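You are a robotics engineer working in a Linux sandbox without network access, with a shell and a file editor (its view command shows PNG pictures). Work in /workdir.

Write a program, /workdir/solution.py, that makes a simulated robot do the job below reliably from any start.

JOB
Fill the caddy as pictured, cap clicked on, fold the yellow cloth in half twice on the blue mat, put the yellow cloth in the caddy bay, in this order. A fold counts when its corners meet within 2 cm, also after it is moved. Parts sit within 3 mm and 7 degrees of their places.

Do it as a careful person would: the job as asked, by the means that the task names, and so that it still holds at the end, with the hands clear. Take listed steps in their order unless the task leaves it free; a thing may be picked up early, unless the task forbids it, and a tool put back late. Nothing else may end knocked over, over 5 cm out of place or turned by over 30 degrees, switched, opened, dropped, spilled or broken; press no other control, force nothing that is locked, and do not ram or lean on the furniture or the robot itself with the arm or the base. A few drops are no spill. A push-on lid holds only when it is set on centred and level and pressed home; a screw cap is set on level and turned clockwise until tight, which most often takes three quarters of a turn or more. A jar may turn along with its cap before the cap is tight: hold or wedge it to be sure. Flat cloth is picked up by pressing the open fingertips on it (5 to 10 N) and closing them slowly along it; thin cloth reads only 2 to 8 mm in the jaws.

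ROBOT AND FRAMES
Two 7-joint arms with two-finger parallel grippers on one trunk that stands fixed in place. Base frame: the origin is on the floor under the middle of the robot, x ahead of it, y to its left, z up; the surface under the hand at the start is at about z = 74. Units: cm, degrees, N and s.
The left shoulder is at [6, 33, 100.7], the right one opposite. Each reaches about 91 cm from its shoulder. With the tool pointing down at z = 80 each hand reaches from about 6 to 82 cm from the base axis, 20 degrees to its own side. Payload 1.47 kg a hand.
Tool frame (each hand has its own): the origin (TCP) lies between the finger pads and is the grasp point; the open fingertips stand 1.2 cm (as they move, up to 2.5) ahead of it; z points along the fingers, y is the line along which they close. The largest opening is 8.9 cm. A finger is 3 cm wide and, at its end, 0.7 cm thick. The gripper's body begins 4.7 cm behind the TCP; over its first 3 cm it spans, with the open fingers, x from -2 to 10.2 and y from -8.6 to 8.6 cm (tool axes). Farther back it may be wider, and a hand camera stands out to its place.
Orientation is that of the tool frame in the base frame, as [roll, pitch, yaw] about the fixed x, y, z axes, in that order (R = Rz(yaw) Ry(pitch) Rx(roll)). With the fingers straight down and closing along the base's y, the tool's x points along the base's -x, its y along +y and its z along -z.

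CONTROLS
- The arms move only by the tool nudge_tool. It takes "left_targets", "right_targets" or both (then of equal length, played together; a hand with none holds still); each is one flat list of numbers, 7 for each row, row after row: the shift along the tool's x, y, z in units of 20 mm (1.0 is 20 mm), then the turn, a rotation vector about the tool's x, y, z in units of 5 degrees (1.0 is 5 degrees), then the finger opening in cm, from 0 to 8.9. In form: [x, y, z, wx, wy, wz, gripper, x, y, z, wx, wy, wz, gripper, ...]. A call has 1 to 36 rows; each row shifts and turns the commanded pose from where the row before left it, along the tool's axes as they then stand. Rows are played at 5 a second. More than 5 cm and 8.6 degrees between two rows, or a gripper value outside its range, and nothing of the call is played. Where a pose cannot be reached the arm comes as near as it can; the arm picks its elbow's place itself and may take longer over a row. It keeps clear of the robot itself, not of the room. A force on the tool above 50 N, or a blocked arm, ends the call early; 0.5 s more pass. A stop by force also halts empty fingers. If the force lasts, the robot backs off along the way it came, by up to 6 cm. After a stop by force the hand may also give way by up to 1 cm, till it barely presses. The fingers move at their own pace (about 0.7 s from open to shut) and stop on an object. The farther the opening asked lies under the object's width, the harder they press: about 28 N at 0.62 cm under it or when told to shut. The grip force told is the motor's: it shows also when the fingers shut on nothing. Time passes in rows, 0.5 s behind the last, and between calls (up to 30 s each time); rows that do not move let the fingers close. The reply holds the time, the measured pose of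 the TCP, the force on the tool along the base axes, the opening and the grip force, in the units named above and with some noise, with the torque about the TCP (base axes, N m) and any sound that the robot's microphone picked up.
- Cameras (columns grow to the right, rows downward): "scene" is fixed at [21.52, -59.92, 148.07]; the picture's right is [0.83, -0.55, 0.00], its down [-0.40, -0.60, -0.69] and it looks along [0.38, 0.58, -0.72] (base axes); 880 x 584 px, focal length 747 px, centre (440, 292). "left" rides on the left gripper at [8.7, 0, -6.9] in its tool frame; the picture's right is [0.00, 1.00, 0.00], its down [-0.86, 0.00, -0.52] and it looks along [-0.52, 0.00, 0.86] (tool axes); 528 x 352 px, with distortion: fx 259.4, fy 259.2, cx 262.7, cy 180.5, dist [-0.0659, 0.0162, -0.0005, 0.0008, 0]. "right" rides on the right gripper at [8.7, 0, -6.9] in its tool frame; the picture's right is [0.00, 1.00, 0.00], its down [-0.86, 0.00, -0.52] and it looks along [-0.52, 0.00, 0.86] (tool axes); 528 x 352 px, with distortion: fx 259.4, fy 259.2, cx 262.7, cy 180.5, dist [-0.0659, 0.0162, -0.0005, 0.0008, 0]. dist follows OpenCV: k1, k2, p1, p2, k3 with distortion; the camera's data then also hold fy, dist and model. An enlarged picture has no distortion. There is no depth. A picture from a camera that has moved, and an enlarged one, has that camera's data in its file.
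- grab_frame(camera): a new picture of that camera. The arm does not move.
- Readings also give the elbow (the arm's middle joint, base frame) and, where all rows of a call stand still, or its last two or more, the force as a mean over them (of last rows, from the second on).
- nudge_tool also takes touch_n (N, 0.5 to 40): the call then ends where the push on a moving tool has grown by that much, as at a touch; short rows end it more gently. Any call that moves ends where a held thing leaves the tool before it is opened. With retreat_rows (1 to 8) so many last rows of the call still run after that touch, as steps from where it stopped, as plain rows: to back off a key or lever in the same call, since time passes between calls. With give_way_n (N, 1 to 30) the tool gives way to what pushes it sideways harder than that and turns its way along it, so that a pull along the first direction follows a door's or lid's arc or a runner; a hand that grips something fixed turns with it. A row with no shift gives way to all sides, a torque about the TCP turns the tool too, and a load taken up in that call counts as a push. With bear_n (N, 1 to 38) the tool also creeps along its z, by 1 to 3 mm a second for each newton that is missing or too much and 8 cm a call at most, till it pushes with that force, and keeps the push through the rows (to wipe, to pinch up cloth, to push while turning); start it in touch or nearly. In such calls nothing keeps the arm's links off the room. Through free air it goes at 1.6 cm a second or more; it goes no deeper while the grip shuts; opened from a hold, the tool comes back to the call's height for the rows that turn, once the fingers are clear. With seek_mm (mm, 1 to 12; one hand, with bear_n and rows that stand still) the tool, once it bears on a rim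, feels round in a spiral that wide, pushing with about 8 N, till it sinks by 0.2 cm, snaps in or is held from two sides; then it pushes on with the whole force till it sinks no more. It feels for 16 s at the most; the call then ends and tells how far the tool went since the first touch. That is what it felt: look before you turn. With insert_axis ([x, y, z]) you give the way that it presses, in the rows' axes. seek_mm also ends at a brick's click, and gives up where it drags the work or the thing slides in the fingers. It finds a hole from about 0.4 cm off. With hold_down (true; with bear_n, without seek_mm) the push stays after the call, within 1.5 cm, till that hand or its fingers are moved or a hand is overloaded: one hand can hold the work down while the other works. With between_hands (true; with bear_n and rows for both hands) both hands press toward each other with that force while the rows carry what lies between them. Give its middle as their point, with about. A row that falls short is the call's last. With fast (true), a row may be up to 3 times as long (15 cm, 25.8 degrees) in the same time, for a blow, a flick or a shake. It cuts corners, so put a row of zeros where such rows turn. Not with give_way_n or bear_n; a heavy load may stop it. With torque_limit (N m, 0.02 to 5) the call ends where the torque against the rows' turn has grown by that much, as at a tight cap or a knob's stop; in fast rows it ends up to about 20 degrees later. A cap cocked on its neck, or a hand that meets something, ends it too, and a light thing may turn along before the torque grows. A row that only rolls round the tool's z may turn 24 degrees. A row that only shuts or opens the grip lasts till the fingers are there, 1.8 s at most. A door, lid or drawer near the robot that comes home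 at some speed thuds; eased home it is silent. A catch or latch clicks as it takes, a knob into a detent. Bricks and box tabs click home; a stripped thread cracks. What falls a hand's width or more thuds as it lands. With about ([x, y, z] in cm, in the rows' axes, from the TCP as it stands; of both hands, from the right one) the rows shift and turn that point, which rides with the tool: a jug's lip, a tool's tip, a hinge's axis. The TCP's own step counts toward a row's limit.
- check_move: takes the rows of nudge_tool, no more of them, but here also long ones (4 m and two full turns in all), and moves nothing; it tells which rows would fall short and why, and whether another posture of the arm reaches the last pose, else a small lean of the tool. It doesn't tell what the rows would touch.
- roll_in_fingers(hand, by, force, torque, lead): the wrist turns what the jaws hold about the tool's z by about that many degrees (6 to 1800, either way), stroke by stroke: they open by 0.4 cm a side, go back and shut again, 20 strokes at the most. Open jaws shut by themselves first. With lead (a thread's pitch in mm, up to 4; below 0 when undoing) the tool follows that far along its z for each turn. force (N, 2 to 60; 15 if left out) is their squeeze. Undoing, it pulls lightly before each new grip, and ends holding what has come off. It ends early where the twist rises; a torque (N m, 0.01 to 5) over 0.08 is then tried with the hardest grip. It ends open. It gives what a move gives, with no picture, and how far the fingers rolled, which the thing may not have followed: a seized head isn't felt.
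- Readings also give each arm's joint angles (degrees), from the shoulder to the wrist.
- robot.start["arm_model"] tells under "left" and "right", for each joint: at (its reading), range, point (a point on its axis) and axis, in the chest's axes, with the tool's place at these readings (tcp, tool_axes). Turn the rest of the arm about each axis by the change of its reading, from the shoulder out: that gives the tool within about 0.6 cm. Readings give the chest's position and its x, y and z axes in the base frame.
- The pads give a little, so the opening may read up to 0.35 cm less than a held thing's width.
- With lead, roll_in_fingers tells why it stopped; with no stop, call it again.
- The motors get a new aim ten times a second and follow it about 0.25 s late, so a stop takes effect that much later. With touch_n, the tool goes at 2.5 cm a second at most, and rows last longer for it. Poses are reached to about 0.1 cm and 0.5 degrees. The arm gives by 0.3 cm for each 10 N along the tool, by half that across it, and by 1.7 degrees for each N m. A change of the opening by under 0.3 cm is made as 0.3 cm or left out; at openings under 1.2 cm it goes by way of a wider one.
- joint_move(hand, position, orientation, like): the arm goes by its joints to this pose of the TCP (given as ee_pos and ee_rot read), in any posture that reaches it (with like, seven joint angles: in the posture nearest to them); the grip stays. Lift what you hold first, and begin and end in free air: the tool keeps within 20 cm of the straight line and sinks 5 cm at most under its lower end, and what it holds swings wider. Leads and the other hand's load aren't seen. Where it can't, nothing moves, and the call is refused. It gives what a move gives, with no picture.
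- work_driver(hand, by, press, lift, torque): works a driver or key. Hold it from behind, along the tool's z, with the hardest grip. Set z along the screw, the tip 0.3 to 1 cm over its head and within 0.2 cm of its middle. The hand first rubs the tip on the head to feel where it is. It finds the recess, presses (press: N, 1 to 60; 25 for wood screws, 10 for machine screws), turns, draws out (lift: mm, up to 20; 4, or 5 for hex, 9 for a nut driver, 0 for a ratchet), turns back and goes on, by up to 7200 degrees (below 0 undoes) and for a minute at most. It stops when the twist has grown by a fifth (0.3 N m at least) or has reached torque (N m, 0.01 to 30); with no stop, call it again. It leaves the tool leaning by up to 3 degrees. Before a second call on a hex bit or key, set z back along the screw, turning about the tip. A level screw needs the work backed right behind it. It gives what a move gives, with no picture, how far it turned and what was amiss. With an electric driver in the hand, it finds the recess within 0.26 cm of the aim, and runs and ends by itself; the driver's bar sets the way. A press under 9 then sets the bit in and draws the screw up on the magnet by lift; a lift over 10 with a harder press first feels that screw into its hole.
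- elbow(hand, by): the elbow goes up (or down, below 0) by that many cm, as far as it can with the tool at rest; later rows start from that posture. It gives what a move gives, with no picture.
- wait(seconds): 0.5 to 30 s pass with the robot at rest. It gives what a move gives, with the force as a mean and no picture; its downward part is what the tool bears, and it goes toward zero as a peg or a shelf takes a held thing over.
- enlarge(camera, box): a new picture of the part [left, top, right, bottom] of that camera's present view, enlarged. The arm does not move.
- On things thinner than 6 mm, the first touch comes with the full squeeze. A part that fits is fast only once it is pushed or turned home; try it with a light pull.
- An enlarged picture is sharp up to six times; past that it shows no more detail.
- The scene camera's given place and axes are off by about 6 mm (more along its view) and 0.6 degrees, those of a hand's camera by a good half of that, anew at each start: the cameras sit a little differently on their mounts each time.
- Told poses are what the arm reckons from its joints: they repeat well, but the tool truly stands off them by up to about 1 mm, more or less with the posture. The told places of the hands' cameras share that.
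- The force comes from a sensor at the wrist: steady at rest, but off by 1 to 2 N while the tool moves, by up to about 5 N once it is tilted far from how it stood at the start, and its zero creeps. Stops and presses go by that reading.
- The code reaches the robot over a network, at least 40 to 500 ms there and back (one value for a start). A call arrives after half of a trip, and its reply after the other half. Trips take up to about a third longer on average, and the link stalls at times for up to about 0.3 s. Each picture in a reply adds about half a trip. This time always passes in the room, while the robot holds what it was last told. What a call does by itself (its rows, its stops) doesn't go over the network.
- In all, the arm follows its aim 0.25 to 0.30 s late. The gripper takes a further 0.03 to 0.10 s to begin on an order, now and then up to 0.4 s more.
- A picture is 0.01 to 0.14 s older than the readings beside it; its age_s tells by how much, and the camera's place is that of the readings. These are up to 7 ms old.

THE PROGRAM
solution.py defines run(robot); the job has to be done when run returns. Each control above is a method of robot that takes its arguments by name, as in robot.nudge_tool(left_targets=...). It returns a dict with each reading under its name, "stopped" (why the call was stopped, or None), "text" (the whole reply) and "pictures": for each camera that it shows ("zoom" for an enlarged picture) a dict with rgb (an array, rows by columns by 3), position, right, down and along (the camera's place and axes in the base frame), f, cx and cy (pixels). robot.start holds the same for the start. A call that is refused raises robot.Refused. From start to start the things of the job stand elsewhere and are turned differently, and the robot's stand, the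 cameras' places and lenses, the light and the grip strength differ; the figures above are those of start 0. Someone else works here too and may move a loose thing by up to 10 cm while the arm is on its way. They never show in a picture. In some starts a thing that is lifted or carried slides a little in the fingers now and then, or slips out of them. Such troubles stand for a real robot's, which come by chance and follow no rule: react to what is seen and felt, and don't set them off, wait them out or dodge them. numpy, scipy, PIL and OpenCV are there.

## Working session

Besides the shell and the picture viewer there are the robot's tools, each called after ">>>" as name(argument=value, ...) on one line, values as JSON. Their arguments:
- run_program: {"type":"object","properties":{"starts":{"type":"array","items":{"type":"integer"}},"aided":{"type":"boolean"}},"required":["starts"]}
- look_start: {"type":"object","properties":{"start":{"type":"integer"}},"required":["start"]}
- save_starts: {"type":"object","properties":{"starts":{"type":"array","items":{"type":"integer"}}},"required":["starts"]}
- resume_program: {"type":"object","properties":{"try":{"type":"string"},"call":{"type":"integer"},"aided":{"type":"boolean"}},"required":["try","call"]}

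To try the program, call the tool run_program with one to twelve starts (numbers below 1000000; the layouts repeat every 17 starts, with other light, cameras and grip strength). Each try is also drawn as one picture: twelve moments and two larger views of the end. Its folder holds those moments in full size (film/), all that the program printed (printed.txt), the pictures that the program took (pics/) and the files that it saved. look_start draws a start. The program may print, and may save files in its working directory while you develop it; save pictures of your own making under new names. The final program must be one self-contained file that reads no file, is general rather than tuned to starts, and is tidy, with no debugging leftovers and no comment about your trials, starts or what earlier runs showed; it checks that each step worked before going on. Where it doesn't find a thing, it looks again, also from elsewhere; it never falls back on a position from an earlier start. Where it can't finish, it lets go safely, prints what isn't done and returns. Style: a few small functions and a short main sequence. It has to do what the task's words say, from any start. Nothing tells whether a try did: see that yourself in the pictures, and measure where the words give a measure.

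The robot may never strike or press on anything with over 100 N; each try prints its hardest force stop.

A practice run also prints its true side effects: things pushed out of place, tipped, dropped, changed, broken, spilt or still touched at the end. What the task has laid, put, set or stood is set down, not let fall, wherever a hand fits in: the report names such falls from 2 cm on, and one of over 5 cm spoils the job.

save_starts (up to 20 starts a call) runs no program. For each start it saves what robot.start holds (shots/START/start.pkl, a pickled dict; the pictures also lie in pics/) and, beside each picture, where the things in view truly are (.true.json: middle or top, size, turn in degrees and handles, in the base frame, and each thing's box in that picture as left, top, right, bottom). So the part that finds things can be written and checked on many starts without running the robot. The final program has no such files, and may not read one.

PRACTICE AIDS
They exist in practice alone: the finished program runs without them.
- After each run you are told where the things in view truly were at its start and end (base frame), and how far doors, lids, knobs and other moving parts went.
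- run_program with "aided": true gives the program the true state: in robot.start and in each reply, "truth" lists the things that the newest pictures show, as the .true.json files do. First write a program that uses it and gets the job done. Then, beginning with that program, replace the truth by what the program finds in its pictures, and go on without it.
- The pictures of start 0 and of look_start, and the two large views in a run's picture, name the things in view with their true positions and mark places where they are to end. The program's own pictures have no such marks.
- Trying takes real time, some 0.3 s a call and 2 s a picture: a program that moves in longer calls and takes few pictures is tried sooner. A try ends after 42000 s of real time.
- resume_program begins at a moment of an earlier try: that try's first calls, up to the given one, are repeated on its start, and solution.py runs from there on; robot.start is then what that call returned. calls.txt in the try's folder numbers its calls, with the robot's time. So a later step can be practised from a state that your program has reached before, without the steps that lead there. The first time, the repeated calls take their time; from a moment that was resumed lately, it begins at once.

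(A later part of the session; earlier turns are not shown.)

```bash
cd /workdir; cut -c1-230 runs/031_start0/log.txt | sed 's/array//g; s/np.float64//g' | head -70
```

```text
SURVEY [55.47 -9.61  7.64  0.19  0.88] {'putty pot': ([ 38.31, -12.89,  74.  ]), 'swab tube': None, 'dust brush': ([ 41.13, -20.69,  74.  ]), 'screen spray': ([ 49.73, -31.69,  74.  ]), 'spray cap': ([ 43.49, -
CAL [55.75 -9.88  7.93  0.16  0.64  0.23 -0.2  -0.06 -0.1  -0.09  0.31] 0.929718875502008
MAT [55.12 13.38] [[55.2, 13.5, 74.1], -90.0, None] [[55.7, -9.9, 75.4], 7.0, 1]
SURVEY [55.65 -9.86  7.98  0.14  0.68] {'putty pot': ([ 38.59, -13.32,  74.  ]), 'swab tube': None, 'dust brush': ([ 41.41, -20.96,  74.  ]), 'screen spray': ([ 50.03, -31.92,  74.  ]), 'spray cap': ([ 43.81, -
PLAN putty pot (1.5, Grasp(yaw=61.12559506623323, lean=([0., 0.]))) (0.5024683039198403, Grasp(yaw=61.456692346510614, lean=([0., 0.])))
PICK putty pot [ 38.69 -13.24  74.  ] None
  held 4.61 [ 0.13 -0.01  4.83] [ 0.2 -0.2 -0.1]
   !! 40.6 stopped in row 5 (right hand): the held thing left the tool; the commanded pose is now the measured one
  pick failed stopped in row 5 (right hand): the held thing left the tool; the commanded pose is now the measured one
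SURVEY [55.66 -9.83  7.98  0.1   0.69] {'putty pot': ([ 37.4 , -12.33,  74.  ]), 'swab tube': None, 'dust brush': ([ 41.44, -20.97,  74.  ]), 'screen spray': ([ 50.  , -31.91,  74.  ]), 'spray cap': ([ 43.82, -
PLAN putty pot (1.5, Grasp(yaw=63.35449854777078, lean=([0., 0.]))) (0.5038501138997016, Grasp(yaw=61.47341295867972, lean=([0., 0.])))
PICK putty pot [ 37.52 -12.25  74.  ] None
  held 4.64 [-0.06  0.03  4.92] [ 0.  -0.1  0.5]
OVER [55.78 -9.97  7.9   0.01  0.89] [[55.7, -9.9, 75.4], 7.0, 1] None [60.9   0.61 93.08]
  down [ 0.04  0.07 -0.05] [ 0.  -0.2  0.4] stopped in row 6 (right hand): the force on the tool changed by as much as was asked; the commanded pose now lies on the row's line, as far along as the tool got
SEATED putty pot [ 0.02 -0.08  0.  ] [60.99  0.43 74.6 ] None 72.1
SURVEY [55.62 -9.87  7.93  0.07  0.65] {'swab tube': None, 'dust brush': ([ 41.36, -20.97,  74.  ]), 'screen spray': ([ 49.98, -31.95,  74.  ]), 'spray cap': ([ 43.76, -30.27,  74.  ])}
SURVEY [55.58 -9.96  7.88  0.25  0.58] {'swab tube': ([ 66.6 , -30.08,  74.  ]), 'dust brush': ([ 41.44, -21.08,  74.  ]), 'screen spray': ([ 49.98, -32.  ,  74.  ]), 'spray cap': ([ 43.78, -30.34,  74.  ])}
PLAN swab tube (1.5, Grasp(yaw=32.762651672917194, lean=([0., 0.]))) (1.4, Grasp(yaw=13.446221578637108, lean=([0., 0.])))
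PICK swab tube [ 66.66 -30.14  74.  ] [[66.6, -30.2, 78.0], 61.0, 0]
  held 2.48 [0.07 0.03 6.32] [ 0.1 -0.2 -0.2]
OVER [55.76 -9.89  7.86  0.31  0.71] [[55.7, -9.9, 75.4], 7.0, 1] [[55.5, -0.3, 90.6], 42.0, 0] [55.78 -0.3  92.84]
  down [ 0.06  0.04 -0.12] [ 0.2 -0.2  0.2] stopped in row 6 (right hand): the force on the tool changed by as much as was asked; the commanded pose now lies on the row's line, as far along as the tool got
SEATED swab tube [ 0.   -0.04  0.  ] [55.72 -0.21 74.6 ] [[55.6, -0.3, 78.6], 42.0, 1] 104.3
SURVEY [55.58 -9.9   8.36  0.    0.54] {'dust brush': ([ 41.42, -20.98,  74.  ]), 'screen spray': ([ 50.04, -31.92,  74.  ]), 'spray cap': ([ 43.82, -30.24,  74.  ])}
PLAN dust brush (1.4, Grasp(yaw=48.73961765497667, lean=([6.59, 7.52]))) (0.8017114988865286, Grasp(yaw=5.23036762464762, lean=([9.96, 0.91])))
PICK dust brush [ 41.4 -20.9  74. ] [[41.4, -20.9, 78.4], -99.0, 0]
  held 2.0 [ 0.07 -0.01  5.56] [ 0.2 -0.1  0.5]
OVER [55.73 -9.94  8.36 -0.34  0.56] [[55.6, -9.9, 75.4], 8.0, 1] [[51.5, -0.7, 91.7], -143.0, 0] [51.64 -0.78 92.89]
  down [0.08 0.03 0.  ] [0.3 0.  1. ] stopped in row 6 (right hand): the force on the tool changed by as much as was asked; the commanded pose now lies on the row's line, as far along as the tool got
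SEATED dust brush None [51.75 -0.83 74.57] [[51.7, -0.8, 79.0], -143.0, 0] 130.9
SURVEY [55.56 -9.92  8.31  0.34  0.37] {'screen spray': ([ 50.02, -31.92,  74.  ]), 'spray cap': ([ 43.78, -30.26,  74.  ])}
PLAN screen spray (1.5, Grasp(yaw=31.408036460646766, lean=([0., 0.]))) (1.4, Grasp(yaw=17.48570551181033, lean=([0., 0.])))
PICK screen spray [ 49.96 -31.92  74.  ] [[49.9, -32.0, 79.3], -61.0, 0]
  held 3.39 [ 0.01 -0.    6.89] [0.  0.1 0.4]
OVER [55.67 -9.88  8.32  1.8   0.28] [[55.6, -9.9, 75.4], 8.0, 0] [[47.0, -1.4, 91.4], -79.0, 0] [47.11 -1.44 93.  ]
  down [0.03 0.06 0.05] [0.4 0.  0.5] stopped in row 6 (right hand): the force on the tool changed by as much as was asked; the commanded pose now lies on the row's line, as far along as the tool got
SEATED screen spray [0.06 0.02 0.  ] [47.23 -1.42 74.51] [[47.2, -1.4, 79.8], -80.0, 0] 156.8
SURVEY [55.52 -9.91  8.4   0.46  0.22] {'spray cap': ([ 43.8 , -30.27,  74.  ])}
PLAN spray cap (1.5, Grasp(yaw=34.1342743124137, lean=([0., 0.]))) (1.42, Grasp(yaw=27.516890830574553, lean=([0., 0.])))
PICK spray cap [ 43.64 -30.25  74.  ] [[43.7, -30.2, 75.4], -171.0, 0]
  held 2.59 [-0.01  0.05  3.3 ] [0.1 0.  0. ]
OVER [55.64 -9.85  8.45  0.23 -0.45] [[55.6, -9.9, 75.4], 8.0, 0] [[47.0, -1.5, 91.2], -178.0, 1] [47.   -1.55 93.05]
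  down [0.03 0.01 1.07] [0.2 0.  0.1] stopped in row 6 (right hand): the force on the tool changed by as much as was asked; the commanded pose now lies on the row's line, as far along as the tool got
  press [47.35 -1.27 86.13] [-0.5 -0.7  8.8] time: 181.9
left_ee_pos: [42.02, 37.99, 104.04]
left_ee_rot: [-179.8, -0.2, 0.0]
left_wrist_force: [0.0, 0.1, 0.0]
left_wrist_torque: [0.0, 0.0, -0.01]
left_gripper_width: 8.88
left_finger_force: 0.0
left_joint angles: [-5.8, -22.7, -1.7, 127.2, -0.8, 75.3, -7.1]
left_elbow: [-0.41, 32.5, 129.79]
right_ee_pos: [47.35, -1.27, 86.13]
right_ee_rot: [-179.7, -0.7, 27.7]
right_wrist_force: [-0.5, -0.7, 8.8]
right_wrist_torque: [0.04, 0.0, -0.01]
right_gripper_width: 2.59
right_finger_force: 24.6
right_joint angles: [43.9, 16.4, -6.9, 114.7, 2.8, 48.3, 7.7]
right_elbow: [15.99, -24.19, 127.29]
right joints allow a turn about the tool's z of: [200.0, -190.0]
chest position: [-0.02, -0.0, 100.7]
chest axes: [[1.0, 0.0, 0.0002], [0.0, 1.0, 0.0], [-0.0002, 0.0, 1.0]]
  press [47.5  -1.2  85.73] [-1.6 -2.4 17.2] time: 183.4
left_ee_pos: [42.0, 37.98, 104.05]
left_ee_rot: [-179.8, -0.2, 0.0]
left_wrist_force: [-0.1, 0.0, 0.1]
left_wrist_torque: [0.01, -0.01, -0.01]
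left_gripper_width: 8.88
```

```bash
cd /workdir; ls; ls src dev; wc -l src/* dev/*.py; cat src/a_core.py
```

```text
__pycache__
dev
montage.py
pics
runs
shots
solution.py
src
start0
tmp
dev:
b.sh
dbg.py
e1.py
e10.py
e11.py
e12.py
e13.py
e14.py
e15.py
e16.py
e17.py
e18.py
e19.py
e2.py
e20.py
e3.py
e4.py
e5.py
e6.py
e7.py
e8.py
e9.py
kin.py
last.sh
lastn.sh
lib0.py
lib1.py
lib2.py
lib3.py
lib4.py
lib5.py
m1.py
mk.sh
mon.py
tab.py
vis.py

src:
a_core.py
b_find.py
c_fill.py
  229 src/a_core.py
  178 src/b_find.py
  205 src/c_fill.py
   21 dev/dbg.py
   15 dev/e1.py
   10 dev/e10.py
   17 dev/e11.py
   29 dev/e12.py
    5 dev/e13.py
   12 dev/e14.py
   10 dev/e15.py
    4 dev/e16.py
   19 dev/e17.py
   25 dev/e18.py
    9 dev/e19.py
   18 dev/e2.py
   14 dev/e20.py
   27 dev/e3.py
   17 dev/e4.py
   27 dev/e5.py
   17 dev/e6.py
   17 dev/e7.py
   50 dev/e8.py
   65 dev/e9.py
   20 dev/kin.py
   85 dev/lib0.py
  100 dev/lib1.py
   15 dev/lib2.py
   77 dev/lib3.py
   50 dev/lib4.py
   41 dev/lib5.py
    4 dev/m1.py
   10 dev/mon.py
   28 dev/tab.py
   22 dev/vis.py
 1492 total
"""Fill the cleaning caddy, fold the yellow cloth twice on the blue mat and lay it in the caddy's bay.

Units are cm, degrees and N, in the base frame.  A hand's attitude is a yaw (where its camera side
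points) and a lean (a level vector, in degrees, toward which the fingertips swing out).
"""
from collections import namedtuple

import cv2
import numpy as np
from scipy.optimize import least_squares
from scipy.spatial.transform import Rotation

TABLE = 74.0
HANDS = ("left", "right")
SHOULDER = {"left": np.array([6, 33, 100.7]), "right": np.array([6, -33, 100.7])}
WRIST_BACK, WRIST_REACH = 24, 68.5
OPEN = 8.9
UPRIGHT = np.zeros(2)
AHEAD, LEFT = np.array([1.0, 0]), np.array([0, 1.0])


class Stuck(Exception):
    """A step could not be finished."""


# ---------------------------------------------------------------- geometry

def at(xy, z):
    return np.array([xy[0], xy[1], z], float)


def length(v):
    return np.linalg.norm(v, axis=-1)


def unit(v):
    return v / np.maximum(length(v), 1e-9)[..., None]


def angle(v):
    return np.degrees(np.arctan2(v[1], v[0]))


def heading(degrees):
    return np.stack([np.cos(np.radians(degrees)), np.sin(np.radians(degrees))], -1)


def wrap(degrees):
    return (degrees + 180) % 360 - 180


def across(v):
    """The level vector turned a quarter turn to the left."""
    return np.stack([-v[..., 1], v[..., 0]], -1)


def placed(points, pose):
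    """Points given in a frame that stands at pose (x, y, yaw), in the base frame."""
    out = np.array(points, float)
    ahead = heading(pose[2])
    out[..., :2] = pose[:2] + out[..., :1] * ahead + out[..., 1:2] * across(ahead)
    return out


def tool_axes(yaw, lean):
    swing = Rotation.from_rotvec([lean[1], -lean[0], 0], degrees=True)
    return (swing * Rotation.from_euler("xyz", [180, 0, yaw], degrees=True)).as_matrix()


def fingertip(opening):
    """How far the fingertips stand ahead of the TCP."""
    return 5.5 * np.sqrt(1 - ((opening / 2 - 0.9) / 5.5) ** 2) - 3


def reaches(hand, point, lean):
    wrist = point - WRIST_BACK * tool_axes(0, lean)[:, 2] - SHOULDER[hand]
    return length(wrist) <= WRIST_REACH


def lean_to_reach(hand, point, axis=None):
    """The least lean (along axis, else away from the shoulder) that brings the point within reach."""
    outward = unit(point[:2] - SHOULDER[hand][:2])
    axis = outward if axis is None else axis * np.sign(axis @ outward)
    return axis * next((tilt for tilt in range(40) if reaches(hand, point, axis * tilt)), 40)


# ---------------------------------------------------------------- pictures

class Shot:
    """A picture with its camera; mount (3 shifts, 3 turns) corrects the camera's told place."""

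    def __init__(self, picture, mount):
        self.picture = picture
        self.rgb = np.ascontiguousarray(picture["rgb"], np.float32)
        self.remount(mount)

    def remount(self, mount):
        axes = np.array([self.picture[name] for name in ("right", "down", "along")], float)
        self.eye = np.array(self.picture["position"], float) + mount[:3] @ axes
        self.axes = Rotation.from_rotvec(mount[3:], degrees=True).as_matrix() @ axes

    def pixel(self, points):
        seen = (points - self.eye) @ self.axes.T
        x, y = np.moveaxis(np.clip(seen[..., :2] / np.maximum(seen[..., 2:], 0.1), -1.6, 1.6), -1, 0)
        k1, k2, p1, p2, k3 = self.picture.get("dist", [0] * 5)
        r2 = x * x + y * y
        gain = 1 + r2 * (k1 + r2 * (k2 + r2 * k3))
        x, y = (x * gain + 2 * p1 * x * y + p2 * (r2 + 2 * x * x),
                y * gain + 2 * p2 * x * y + p1 * (r2 + 2 * y * y))
        f = self.picture["f"]
        return np.stack([self.picture["cx"] + f * x, self.picture["cy"] + self.picture.get("fy", f) * y], -1)

    def colour(self, points):
        """The colours at these points; black outside the picture."""
        pixels = self.pixel(points).astype(np.float32).reshape(-1, 2)
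        padded = np.resize(pixels, (len(pixels) // 1000 + 1, 1000, 2))
        colours = cv2.remap(self.rgb, padded, None, cv2.INTER_LINEAR).reshape(-1, 3)
        return colours[:len(pixels)].reshape(points.shape)


def grid(centre, half, step, z):
    """Points on a level square, indexed by x, then y."""
    offsets = np.arange(-half, half + step / 2, step)
    x, y = np.meshgrid(centre[0] + offsets, centre[1] + offsets, indexing="ij")
    return np.stack([x, y, np.full_like(x, z)], -1)


def has_colour(rgb, hue, spread, saturation):
    hsv = cv2.cvtColor(np.ascontiguousarray(rgb, np.float32).reshape(-1, 1, 3), cv2.COLOR_RGB2HSV).reshape(rgb.shape)
    return (abs(wrap(hsv[..., 0] - hue)) < spread) & (hsv[..., 1] > saturation) & (hsv[..., 2] > 30)


# ---------------------------------------------------------------- arms

class Arms:
    """Moves the hands through waypoints: dicts with any of p, xy, z, yaw, lean and grip."""

    FIELDS = {"p": slice(0, 3), "xy": slice(0, 2), "z": 2, "yaw": 3, "lean": slice(4, 6), "grip": 6}

    def __init__(self, robot):
        self.robot, self.reply = robot, robot.start
        self.grip = {hand: min(self.width(hand), OPEN) for hand in HANDS}
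        self.mount = {hand: np.zeros(6) for hand in HANDS}
        self.aimed = {}

    def position(self, hand):
        return np.array(self.reply[hand + "_ee_pos"], float)

    def width(self, hand):
        return self.reply[hand + "_gripper_width"]

    def force(self, hand):
        return np.array(self.reply[hand + "_wrist_force"], float)

    def state(self, hand):
        """x, y, z, yaw, lean (2) and grip that the next row starts from."""
        if hand in self.aimed:
            return self.aimed[hand].copy()
        axes = Rotation.from_euler("xyz", self.reply[hand + "_ee_rot"], degrees=True).as_matrix()
        lean = unit(axes[:2, 2]) * np.degrees(np.arccos(np.clip(-axes[2, 2], -1, 1)))
        yaw = -angle((tool_axes(0, lean).T @ axes)[:, 0])
        wound = self.reply[hand + "_joint angles"][6] * (1 if hand == "left" else -1)
        wound += angle(self.position(hand) - SHOULDER[hand])
        return np.r_[self.position(hand), wound + wrap(yaw - wound), lean, self.grip[hand]]

    def _path(self, ways, step):
        now = {hand: self.state(hand) for hand in ways}
        path = {hand: [] for hand in ways}
        for waypoints in zip(*ways.values()):
            goal = {hand: now[hand].copy() for hand in ways}
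            for hand, waypoint in zip(ways, waypoints):
                for name, value in waypoint.items():
                    goal[hand][self.FIELDS[name]] = value
            gaps = [goal[hand] - now[hand] for hand in ways]
            count = int(max(max(length(gap[:3]) / step, length(gap[3:6]) / 7.8) for gap in gaps)) + 1
            for hand in ways:
                states = np.linspace(now[hand], goal[hand], count + 1)[1:]
                states[:, 6] = goal[hand][6]
                path[hand] += list(states)
            now = goal
        return path

    def _rows(self, hand, states):
        rows, before = [], self.state(hand)
        for state in states:
            axes = tool_axes(before[3], before[4:6])
            turn = Rotation.from_matrix(axes.T @ tool_axes(state[3], state[4:6])).as_rotvec(degrees=True)
            rows += [*(state[:3] - before[:3]) @ axes / 2, *turn / 5, state[6]]
            before = state
        return [float(number) for number in rows]

    def move(self, ways, step=4.5, **options):
        """Plays the hands' waypoints together; False if the move was stopped."""
        path = self._path(ways, step)
        for first in range(0, len(next(iter(path.values()))), 36):
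            piece = {hand: states[first:first + 36] for hand, states in path.items()}
            rows = {hand + "_targets": self._rows(hand, states) for hand, states in piece.items()}
            self.reply = self.robot.nudge_tool(**rows, **options)
            for hand, states in piece.items():
                self.grip[hand], self.aimed[hand] = states[-1][6], states[-1]
                pressing = length(self.force(hand)) > 4 and length(self.position(hand) - states[-1][:3]) < 2
                if self.reply["stopped"] or "bear_n" in options or not pressing:
                    del self.aimed[hand]
            if self.reply["stopped"]:
                return False
        return True

    def go(self, hand, *waypoints, **options):
        return self.move({hand: waypoints}, **options)

    def unwind(self, hand, point, yaw):
        """Goes to the point with the elbow up and the wrist in the middle of its range."""
        side = 1 if hand == "left" else -1
        swing = -side * float(angle(point - SHOULDER[hand]))
        self.aimed.pop(hand, None)
        self.reply = self.robot.joint_move(hand=hand, position=[float(v) for v in point], orientation=[180, 0, yaw],
                                           like=[swing, 0, 0, 115, 0, 65, swing + side * yaw])

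    def look(self, hand):
        return Shot(self.robot.grab_frame(camera=hand)["pictures"][hand], self.mount[hand])

    def look_at(self, hand, xy, height=28, yaw=0):
        """A picture from about that height of the TCP over the table, with xy in its clear middle."""
        point = at(xy - heading(yaw) * (height * 0.12), TABLE + height)
        lean = heading(yaw) * 12
        if not reaches(hand, point, lean):
            lean = lean_to_reach(hand, point)
        self.go(hand, dict(z=max(self.position(hand)[2], TABLE + 18)), dict(p=point, yaw=yaw, lean=lean, grip=OPEN))
        return self.look(hand)
```

```bash
cd /workdir; cat src/b_find.py
```

```text
# ---------------------------------------------------------------- finding the caddy, the mat and the parts

# bands: (bottom, top, radius, top face in sight, has the part's colour); socket: place in the row of rings
Part = namedtuple("Part", "name radius height hold colour bands socket ring")
POT = Part("putty pot", 2.35, 4.2, 4.9, (135, 35, 0.3), [(3.2, 4.2, 2.35, True, True)], 6.59, 2.54)
SWAB = Part("swab tube", 1.3, 8.0, 6.3, (27, 11, 0.55),
            [(7.0, 8.0, 1.3, True, True), (3.0, 5.9, 1.2, False, True)], 1.28, 1.48)
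BRUSH = Part("dust brush", 1.05, 8.8, 5.6, (2, 13, 0.5),
             [(0.15, 5.2, 0.85, False, True), (6.2, 8.2, 1.05, True, False)], -2.615, 1.13)
SPRAY = Part("screen spray", 1.7, 10.6, 6.8, (199, 11, 0.3),
             [(0.15, 2.7, 1.67, False, True), (7.3, 7.8, 1.67, True, True)], -7.12, 1.94)
CAP = Part("spray cap", 1.3, 2.8, 3.3, (224, 12, 0.3), [(0.1, 2.7, 1.3, True, True)], -7.12, None)
SOCKETED = (POT, SWAB, BRUSH, SPRAY)
SOCKET_ROW, DIVIDER, BAY = 9.59, 6.13, -3.5
RIM = np.array([9.65, 13.14])
FLOOR, RING_TOP, RIM_TOP = TABLE + 0.4, TABLE + 2.36, TABLE + 2.6
MAT_HALF = np.array([19.0, 20.5])
MAT_BLUE = (215, 14, 0.35)


def caddy_lines():
    """Points on the bright top edges of the caddy (rings, rim, divider) and the level normals there."""
    points, normals = [], []
    for part in SOCKETED:
        for normal in heading(np.arange(0, 360, 20 / part.ring)):
            points.append(at((part.socket, SOCKET_ROW) + normal * part.ring, RING_TOP))
            normals.append(normal)
    for y in (RIM[1], DIVIDER, -RIM[1]):
        for x in np.arange(-8.5, 8.6, 0.5):
            points.append((x, y, RIM_TOP))
            normals.append(LEFT)
    for x in (RIM[0], -RIM[0]):
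        for y in np.arange(-12, 12.1, 0.5):
            points.append((x, y, RIM_TOP))
            normals.append(AHEAD)
    return np.array(points), np.c_[normals, np.zeros(len(normals))]


CADDY_POINTS, CADDY_NORMALS = caddy_lines()


def on_caddy(points, pose):
    """Caddy points in the base frame; pose is x, y, yaw and two slopes, for it may rest on the mat's edge."""
    points = np.array(points, float)
    points[..., 2] += (points[..., :2] @ pose[3:] + abs(pose[3:]) @ RIM) / 100
    return placed(points, pose)


def match_caddy(shot, near, half, yaws):
    """The caddy's rough pose: where its edges best cover the picture's thin bright lines."""
    step, size = 0.2, 85
    plan = grid(near, half + size * step, step, RIM_TOP)
    grey = np.log(shot.colour(plan).min(-1) + 20)
    lines = np.minimum(cv2.morphologyEx(grey, cv2.MORPH_TOPHAT, np.ones((5, 5), np.uint8)), 0.2)
    lines = cv2.GaussianBlur(lines, (0, 0), 1) - cv2.GaussianBlur(lines, (0, 0), 4)
    best = (-np.inf, None)
    for yaw in yaws:
        cells = np.rint(placed(CADDY_POINTS, np.array([0, 0, yaw]))[:, :2] / step).astype(int) + size
        stencil = np.zeros((2 * size + 1,) * 2, np.float32)
        stencil[tuple(cells.T)] = 1
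        _, score, _, (j, i) = cv2.minMaxLoc(cv2.matchTemplate(lines, stencil, cv2.TM_CCORR))
        best = max(best, (score, (*plan[i + size, j + size, :2], yaw, 0, 0)))
    return np.array(best[1])


def trace_caddy(shot, pose, span):
    """Which of the caddy's edge points have a bright line within span of them, and its pixels."""
    offsets = np.arange(-span - 0.16, span + 0.17, 0.02)
    normals = placed(CADDY_NORMALS, np.array([0, 0, pose[2]]))
    probes = on_caddy(CADDY_POINTS, pose)[:, None] + normals[:, None] * offsets[:, None]
    grey = shot.colour(probes).min(-1)
    slope = np.gradient(np.log(grey + 20), axis=1) / 0.02
    rise, fall = slope[:, :-16], -slope[:, 16:]
    best = (np.minimum(rise, fall) + 0.3 * (rise + fall)).argmax(1)
    rows = np.arange(len(best))
    seen = (np.minimum(rise, fall)[rows, best] > 0.25) & (grey.min(1) > 0) & (grey[rows, best + 8] > 70)
    return seen, shot.pixel(probes[rows, best + 8])[seen]


def edge_errors(shot, pose, seen, pixels):
    """How far (cm) the traced pixels lie beside the caddy's edges."""
    points = on_caddy(CADDY_POINTS[seen], pose)
    normals = placed(CADDY_NORMALS[seen], np.array([0, 0, pose[2]]))
    here = shot.pixel(points)
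    square = across(shot.pixel(points + 0.1 * np.cross(normals, [0, 0, 1])) - here)
    return 0.1 * ((pixels - here) * square).sum(1) / ((shot.pixel(points + 0.1 * normals) - here) * square).sum(1)


def fit_caddy(shots, pose, mount=None):
    """Refines the pose and, if given, the camera's mount; also tells the share of edge points that agree."""
    def errors(values):
        if mount is not None:
            for shot in shots:
                shot.remount(values[5:])
        return np.concatenate([(values[3:5] - pose[3:]) * 0.1, values[5:] * 0.08]
                              + [edge_errors(shot, values[:5], *trace) for shot, trace in zip(shots, traces)])

    values, traces = np.r_[pose, [] if mount is None else mount], []
    for span in (0.9, 0.6, 0.3, 0.2):
        traces = [trace_caddy(shot, values[:5], span) for shot in shots]
        if sum(seen.sum() for seen, _ in traces) < 30:
            return values, 0
        values = least_squares(errors, values, loss="cauchy", f_scale=span / 5).x
    return values, (abs(errors(values)) < 0.08).sum() / len(CADDY_POINTS) / len(shots)


def find_caddy(shot, last=None):
    """The caddy's pose in this picture (near its last pose, if there is one), or None."""
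    if last is None:
        rough = match_caddy(shot, shot.eye, 28, np.arange(-180, 180, 3.0))
    else:
        rough = match_caddy(shot, last, 13, last[2] + np.arange(-42, 43, 3.0))
        rough[3:] = last[3:]
    pose, share = fit_caddy([shot], rough)
    return pose if share > 0.2 else None


def socket_of(part, caddy):
    return on_caddy([part.socket, SOCKET_ROW, FLOOR], caddy)


def find_mat(shots):
    """The middle of the mat, which lies square to the robot, or None."""
    step = 0.25
    plan = grid((60, 10), 50, step, TABLE + 0.1)
    blue = np.zeros(plan.shape[:2], bool)
    for shot in shots:
        blue |= has_colour(shot.colour(plan), *MAT_BLUE)
    size = np.rint(2 * MAT_HALF / step).astype(int)
    stencil = np.pad(np.ones(size, np.float32), 6, constant_values=-1)
    _, score, _, (j, i) = cv2.minMaxLoc(cv2.matchTemplate(blue.astype(np.float32), stencil, cv2.TM_CCORR))
    return plan[i + 6, j + 6, :2] + MAT_HALF - step / 2 if score > 0.5 * size.prod() else None


def outline_of(part, margin):
    """Points just inside and outside the part's edges and points in its colour; x is toward the camera."""
    inside, outside, coloured = [], [], []
    for bottom, top, radius, lid, tinted in part.bands:
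        near = heading(np.linspace(-70, 70, 9))
        edges = [(n, bottom) for n in near] + [(-n if lid else n, top) for n in near]
        edges += [(side * LEFT, z) for side in (1, -1) for z in np.arange(bottom + 0.25, top, 0.5)]
        inside += [at(n * (radius - margin), z) for n, z in edges]
        outside += [at(n * (radius + margin), z) for n, z in edges]
        if tinted:
            coloured += [at(n * radius * 0.9, z) for n in near[1::2] for z in np.linspace(bottom, top, 5)[1:-1]]
            coloured += [at(n * radius * 0.8, top) for n in heading(np.arange(-120, 121, 30)) if lid]
    return np.array(inside), np.array(outside), np.array(coloured)


def facing(shot, feet, points):
    """The model points for a part at each of these feet, turned toward the camera."""
    toward = unit(shot.eye[:2] - feet[:, :2])[:, None]
    level = points[:, :1] * toward + points[:, 1:2] * across(toward)
    return feet[:, None] + np.concatenate([level, np.broadcast_to(points[:, 2:], (*level.shape[:2], 1))], -1)


def edge_steps(shot, part, feet, margin):
    inside, outside, _ = (np.log(shot.colour(facing(shot, feet, points)) + 20) for points in outline_of(part, margin))
    return length(inside - outside)


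def find_part(shot, part, feet):
    """At which of these places the part stands upright (refined), or None."""
    feet = feet.reshape(-1, 3)
    share = has_colour(shot.colour(facing(shot, feet, outline_of(part, 0)[2])), *part.colour).mean(1)
    feet, share = feet[share > 0.45], share[share > 0.45]
    if not len(feet):
        return None
    score = share * np.minimum(edge_steps(shot, part, feet, 0.25) / 0.4, 1).mean(1)
    if score.max() < 0.45:
        return None
    foot = feet[score.argmax()]
    for half, step, margin in ((0.4, 0.08, 0.12), (0.12, 0.02, 0.06)):
        feet = grid(foot, half, step, foot[2]).reshape(-1, 3)
        foot = feet[np.sqrt(edge_steps(shot, part, feet, margin)).mean(1).argmax()]
    return foot
```

```bash
cd /workdir; cat src/c_fill.py; cat dev/dbg.py dev/m1.py dev/b.sh
```

```text
# ---------------------------------------------------------------- filling the caddy

CARRY = TABLE + 19
Grasp = namedtuple("Grasp", "yaw lean")


class Bench:
    """What is known of the things on the table."""

    def __init__(self, arms):
        self.arms, self.caddy, self.loose, self.seated = arms, None, {}, []
        self.mat = self._find_mat()
        self._calibrate()

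    def _find_mat(self):
        shots = [Shot(self.arms.robot.start["pictures"][hand], np.zeros(6)) for hand in HANDS]
        self.arms.unwind("left", at((42, 38), 104), 0)
        self.arms.unwind("right", at((48, -20), 104), 0)
        for xy in ((58, 15), (45, 15), (68, 10)):
            if find_mat(shots) is None:
                shots.append(self.arms.look_at("left", np.array(xy), 34))
        self.arms.go("left", dict(p=at((42, 38), 104), lean=UPRIGHT))
        if find_mat(shots) is None:
            raise Stuck("the mat was not found")
        return find_mat(shots)

    def _calibrate(self):
        """Finds the caddy and, from three sides of it, how the right camera truly sits."""
        for _ in range(3):
            self.survey()
            middle = on_caddy([0, 4, RIM_TOP], self.caddy)[:2]
            shots = [self.arms.look_at("right", middle, 22, yaw) for yaw in (-70, 15, 100)]
            rough = find_caddy(shots[-1], self.caddy)
            if rough is not None:
                values, share = fit_caddy(shots, rough, np.zeros(6))
                print("CAL", values, share)
                if share > 0.55:
                    self.caddy, self.arms.mount["right"] = values[:5], values[5:]
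                    return
        raise Stuck("the caddy could not be measured")

    def table_top(self, near, half):
        """Places near this one where a loose part may stand."""
        feet = grid(near, half, 0.3, TABLE).reshape(-1, 3)
        on_mat = (abs(feet[:, :2] - self.mat) < MAT_HALF).all(1)
        feet[on_mat, 2] += 0.1
        leaflet = (feet[:, 0] > self.mat[0] + 19) & (feet[:, 1] > self.mat[1] - 23)
        return feet[(feet[:, 0] > self.mat[0] - 21.5) & ~leaflet]

    def survey(self, wanted=None):
        """Looks over the table from one place after another till the caddy and the wanted part are seen."""
        for x, y, yaw in ((-3, -22, 0), (8, -27, 20), (-8, -30, -60), (-5, -12, 70), (10, -12, 0), (-8, -45, 20)):
            shot = self.arms.look_at("right", np.array([self.mat[0] + x, y]), 31, yaw)
            caddy = find_caddy(shot, self.caddy)
            if caddy is not None:
                self.caddy = caddy
            if self.caddy is None:
                continue
            feet = self.table_top(self.caddy, 42)
            found = {part.name: find_part(shot, part, feet) for part in (*SOCKETED, CAP) if part not in self.seated}
            print("SURVEY", caddy, {k: v for k, v in found.items()})
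            self.loose.update({name: foot for name, foot in found.items() if foot is not None})
            if wanted is None or found[wanted.name] is not None:
                return
        raise Stuck(f"the {wanted.name if wanted else 'caddy'} was not found")

    def obstacles(self, but=None):
        """Points on what stands about, carried on downward, since the hand comes from above."""
        feet = [(part, socket_of(part, self.caddy)) for part in self.seated if part is not CAP]
        feet += [(part, self.loose[part.name]) for part in (*SOCKETED, CAP) if part.name in self.loose]
        tops = [foot + at(n * part.radius, part.height) for part, foot in feet if part is not but
                for n in heading(np.arange(0, 360, 30))]
        tops += list(on_caddy(CADDY_POINTS[CADDY_POINTS[:, 2] == RIM_TOP], self.caddy))
        tops += [at(self.mat + (20 + 0.35 * z, y), TABLE + z) for y in range(-24, 25, 2) for z in range(2, 27, 2)]
        return np.concatenate([np.array(tops) - (0, 0, drop) for drop in (0, 1.5, 3, 4.5, 6)])


def clearance(points, position, grasp, opening):
    """The least distance from the hand to the points."""
    local = (points - position) @ tool_axes(*grasp)
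    local[:, 1] = abs(local[:, 1])
    pad, tip = opening / 2, fingertip(opening)
    boxes = np.array([[(-1.5, pad, tip - 1.5), (1.5, pad + 0.8, tip)],
                      [(-1.5, pad, tip - 3.8), (1.5, pad + 1.5, tip - 1.5)],
                      [(-1.9, 0, -4.7), (1.9, pad + 3.6, tip - 3.8)],
                      [(-2.2, 0, -9), (10.5, max(pad + 4.2, 6.5), -4.7)],
                      [(-7, 0, -30), (11, 7, -9)]])
    return min(length(np.maximum(np.maximum(low - local, local - high), 0)).min() for low, high in boxes)


def roomiest_grasp(points, position, tilt, opening):
    """The grasp with this tilt that is in reach and has the most room, with a score for it."""
    outward = angle(position - SHOULDER["right"])
    best = (-np.inf, None)
    for turn in range(-130, 131, 10):
        grasp = Grasp(outward + turn, heading(outward + turn) * tilt)
        wrist = position - WRIST_BACK * tool_axes(*grasp)[:, 2] - SHOULDER["right"]
        if reaches("right", at(position, CARRY), grasp.lean) and length(wrist[:2]) > 20:
            room = min(clearance(points, position, grasp, opening), 1.5)
            best = max(best, (room - abs(turn - 30) / 500 - tilt / 100, grasp), key=lambda pair: pair[0])
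    return best


def plan_grasps(bench, part):
    """How to hold the part where it stands and where it goes; the tilt is the same, so it stays upright."""
    points = bench.obstacles(but=part)
    start, goal = bench.loose[part.name] + (0, 0, part.hold), seat_of(part, bench.caddy) + (0, 0, part.hold)
    beside = bench.obstacles(but=SPRAY if part is CAP else part)
    beside = beside[length(beside[:, :2] - start[:2]) > part.radius + 0.1]
    plans = [(roomiest_grasp(points, start, tilt, 2 * part.radius + 1.8),
              roomiest_grasp(beside, goal, tilt, 2 * part.radius + 0.7)) for tilt in range(0, 36, 5)]
    pick, place = max(plans, key=lambda plan: min(plan[0][0], plan[1][0]))
    print("PLAN", part.name, pick, place)
    if pick[1] is None or place[1] is None:
        raise Stuck(f"the {part.name} is out of reach")
    return pick[1], place[1]


def seat_of(part, caddy):
    """Where the part's foot belongs."""
    return socket_of(part, caddy) + (0, 0, 8.3 if part is CAP else 0)


def pick_part(bench, part, grasp):
    """Takes the part and lifts it; returns the TCP's height over its foot, or None if it is not in the hand."""
    arms, foot = bench.arms, bench.loose[part.name]
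    hover = part.height + 4.3
    arms.go("right", dict(p=at(foot, CARRY), **grasp._asdict(), grip=2 * part.radius + 1.8))
    arms.go("right", dict(p=foot + (0, 0, max(hover, 9))))
    foot = find_part(arms.look("right"), part, bench.table_top(foot, 2.4))
    print("PICK", part.name, foot, truth(arms, part.name))
    if foot is not None:
        arms.go("right", dict(xy=foot[:2]), dict(z=foot[2] + hover - 1))
        if arms.go("right", dict(p=foot + (0, 0, part.hold)), step=1.5, touch_n=4):
            arms.go("right", dict(p=foot + (0, 0, part.hold)), dict(grip=2 * part.radius - 1))
            hold = arms.position("right")[2] - foot[2]
            print("  held", arms.width("right"), arms.position("right") - foot, arms.force("right"))
            if holds(arms, part) and arms.go("right", dict(z=CARRY), step=3) and holds(arms, part):
                del bench.loose[part.name]
                return hold
    print("  pick failed", arms.reply["stopped"])
    arms.go("right", dict(grip=2 * part.radius + 1.8), dict(z=CARRY))
    return None


def holds(arms, part):
    return abs(arms.width("right") - 2 * part.radius + 0.2) < 0.45


def lower_into_seat(bench, part, grasp, hold):
    """Brings the held part over its seat and down; True if it went in."""
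    arms = bench.arms
    arms.go("right", dict(p=at(seat_of(part, bench.caddy), CARRY), **grasp._asdict()), step=3.5)
    caddy = find_caddy(arms.look("right"), bench.caddy)
    print("OVER", caddy, truth(arms, "white caddy"), truth(arms, part.name), arms.position("right"))
    if caddy is None or not holds(arms, part):
        return False
    moved, bench.caddy = length(seat_of(part, caddy) - seat_of(part, bench.caddy)), caddy
    if moved > 1:
        return False
    goal = seat_of(part, caddy) + (0, 0, hold)
    arms.go("right", dict(xy=goal[:2]), dict(p=goal + (0, 0, 3.6)), step=3)
    arms.go("right", dict(p=goal + (0, 0, 3.0)), step=1, touch_n=4)
    arms.go("right", dict(p=goal - (0, 0, 0.5)), step=0.6, touch_n=6)
    print("  down", arms.position("right") - goal, arms.force("right"), arms.reply["stopped"])
    if part is CAP:
        return True
    if arms.position("right")[2] > goal[2] + 1.2:
        down = [float(v) for v in -tool_axes(*grasp)[2]]
        arms.go("right", {}, {}, bear_n=8, seek_mm=5, insert_axis=down)
        print("  seek", arms.position("right") - goal, arms.reply["text"][-300:])
    return arms.position("right")[2] < goal[2] + 1.2 and holds(arms, part)


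def press_cap(arms):
    for _ in range(3):
        arms.go("right", dict(z=arms.position("right")[2] - 1.6), step=0.25, touch_n=40)
        print("  press", arms.position("right"), arms.force("right"), arms.reply["text"])
        if "click" in arms.reply["text"]:
            return


def put_in_caddy(bench, part):
    arms = bench.arms
    for _ in range(5):
        bench.survey(part)
        pick, place = plan_grasps(bench, part)
        hold = pick_part(bench, part, pick)
        if hold is None:
            continue
        for _ in range(3):
            if lower_into_seat(bench, part, place, hold) or not holds(arms, part):
                break
            arms.go("right", dict(z=CARRY), step=3)
        if part is CAP:
            press_cap(arms)
        arms.go("right", dict(z=arms.position("right")[2] + 0.05), dict(grip=2 * part.radius + 0.7), {}, dict(z=CARRY + 2), step=3)
        seat = seat_of(part, bench.caddy)
        foot = find_part(arms.look("right"), part, grid(seat, 0.9, 0.3, seat[2]))
        print("SEATED", part.name, None if foot is None else foot - seat, seat, truth(arms, part.name), arms.reply["time"])
        bench.seated.append(part)
        return
    raise Stuck(f"the {part.name} is not in its place")

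import builtins, time
np.set_printoptions(precision=2, suppress=True, linewidth=250, legacy='1.25')
def print(*a,**k):
    with open('log.txt','a') as f: builtins.print(*a,file=f,**k)
_TRUTH={}
def _spy(robot):
    class R:
        start=robot.start; Refused=robot.Refused
        def __getattr__(s,n):
            def f(**k):
                r=getattr(robot,n)(**k)
                for t in r.get('truth') or []: _TRUTH[t['name']]=t
                if r.get('stopped') and 'as much as was asked' not in r['stopped']: print('   !!',r['time'],r['stopped'])
                return r
            return f
    for t in robot.start.get('truth') or []: _TRUTH[t['name']]=t
    return R()
def truth(arms,name):
    t=_TRUTH.get(name)
    if t: return [t.get('centre') or t.get('top'),t.get('yaw'),t.get('tilt')]
def run(robot):
    arms=Arms(_spy(robot)); bench=Bench(arms); print('MAT',bench.mat,truth(arms,'blue mat'),truth(arms,'white caddy'))
    for part in (*SOCKETED,CAP): put_in_caddy(bench,part)
    arms.look_at('right',bench.caddy[:2],26,0)
#!/bin/bash
cd /workdir; cat src/[a-y]_*.py dev/dbg.py dev/$1 > solution.py; python3 -m py_compile solution.py
```

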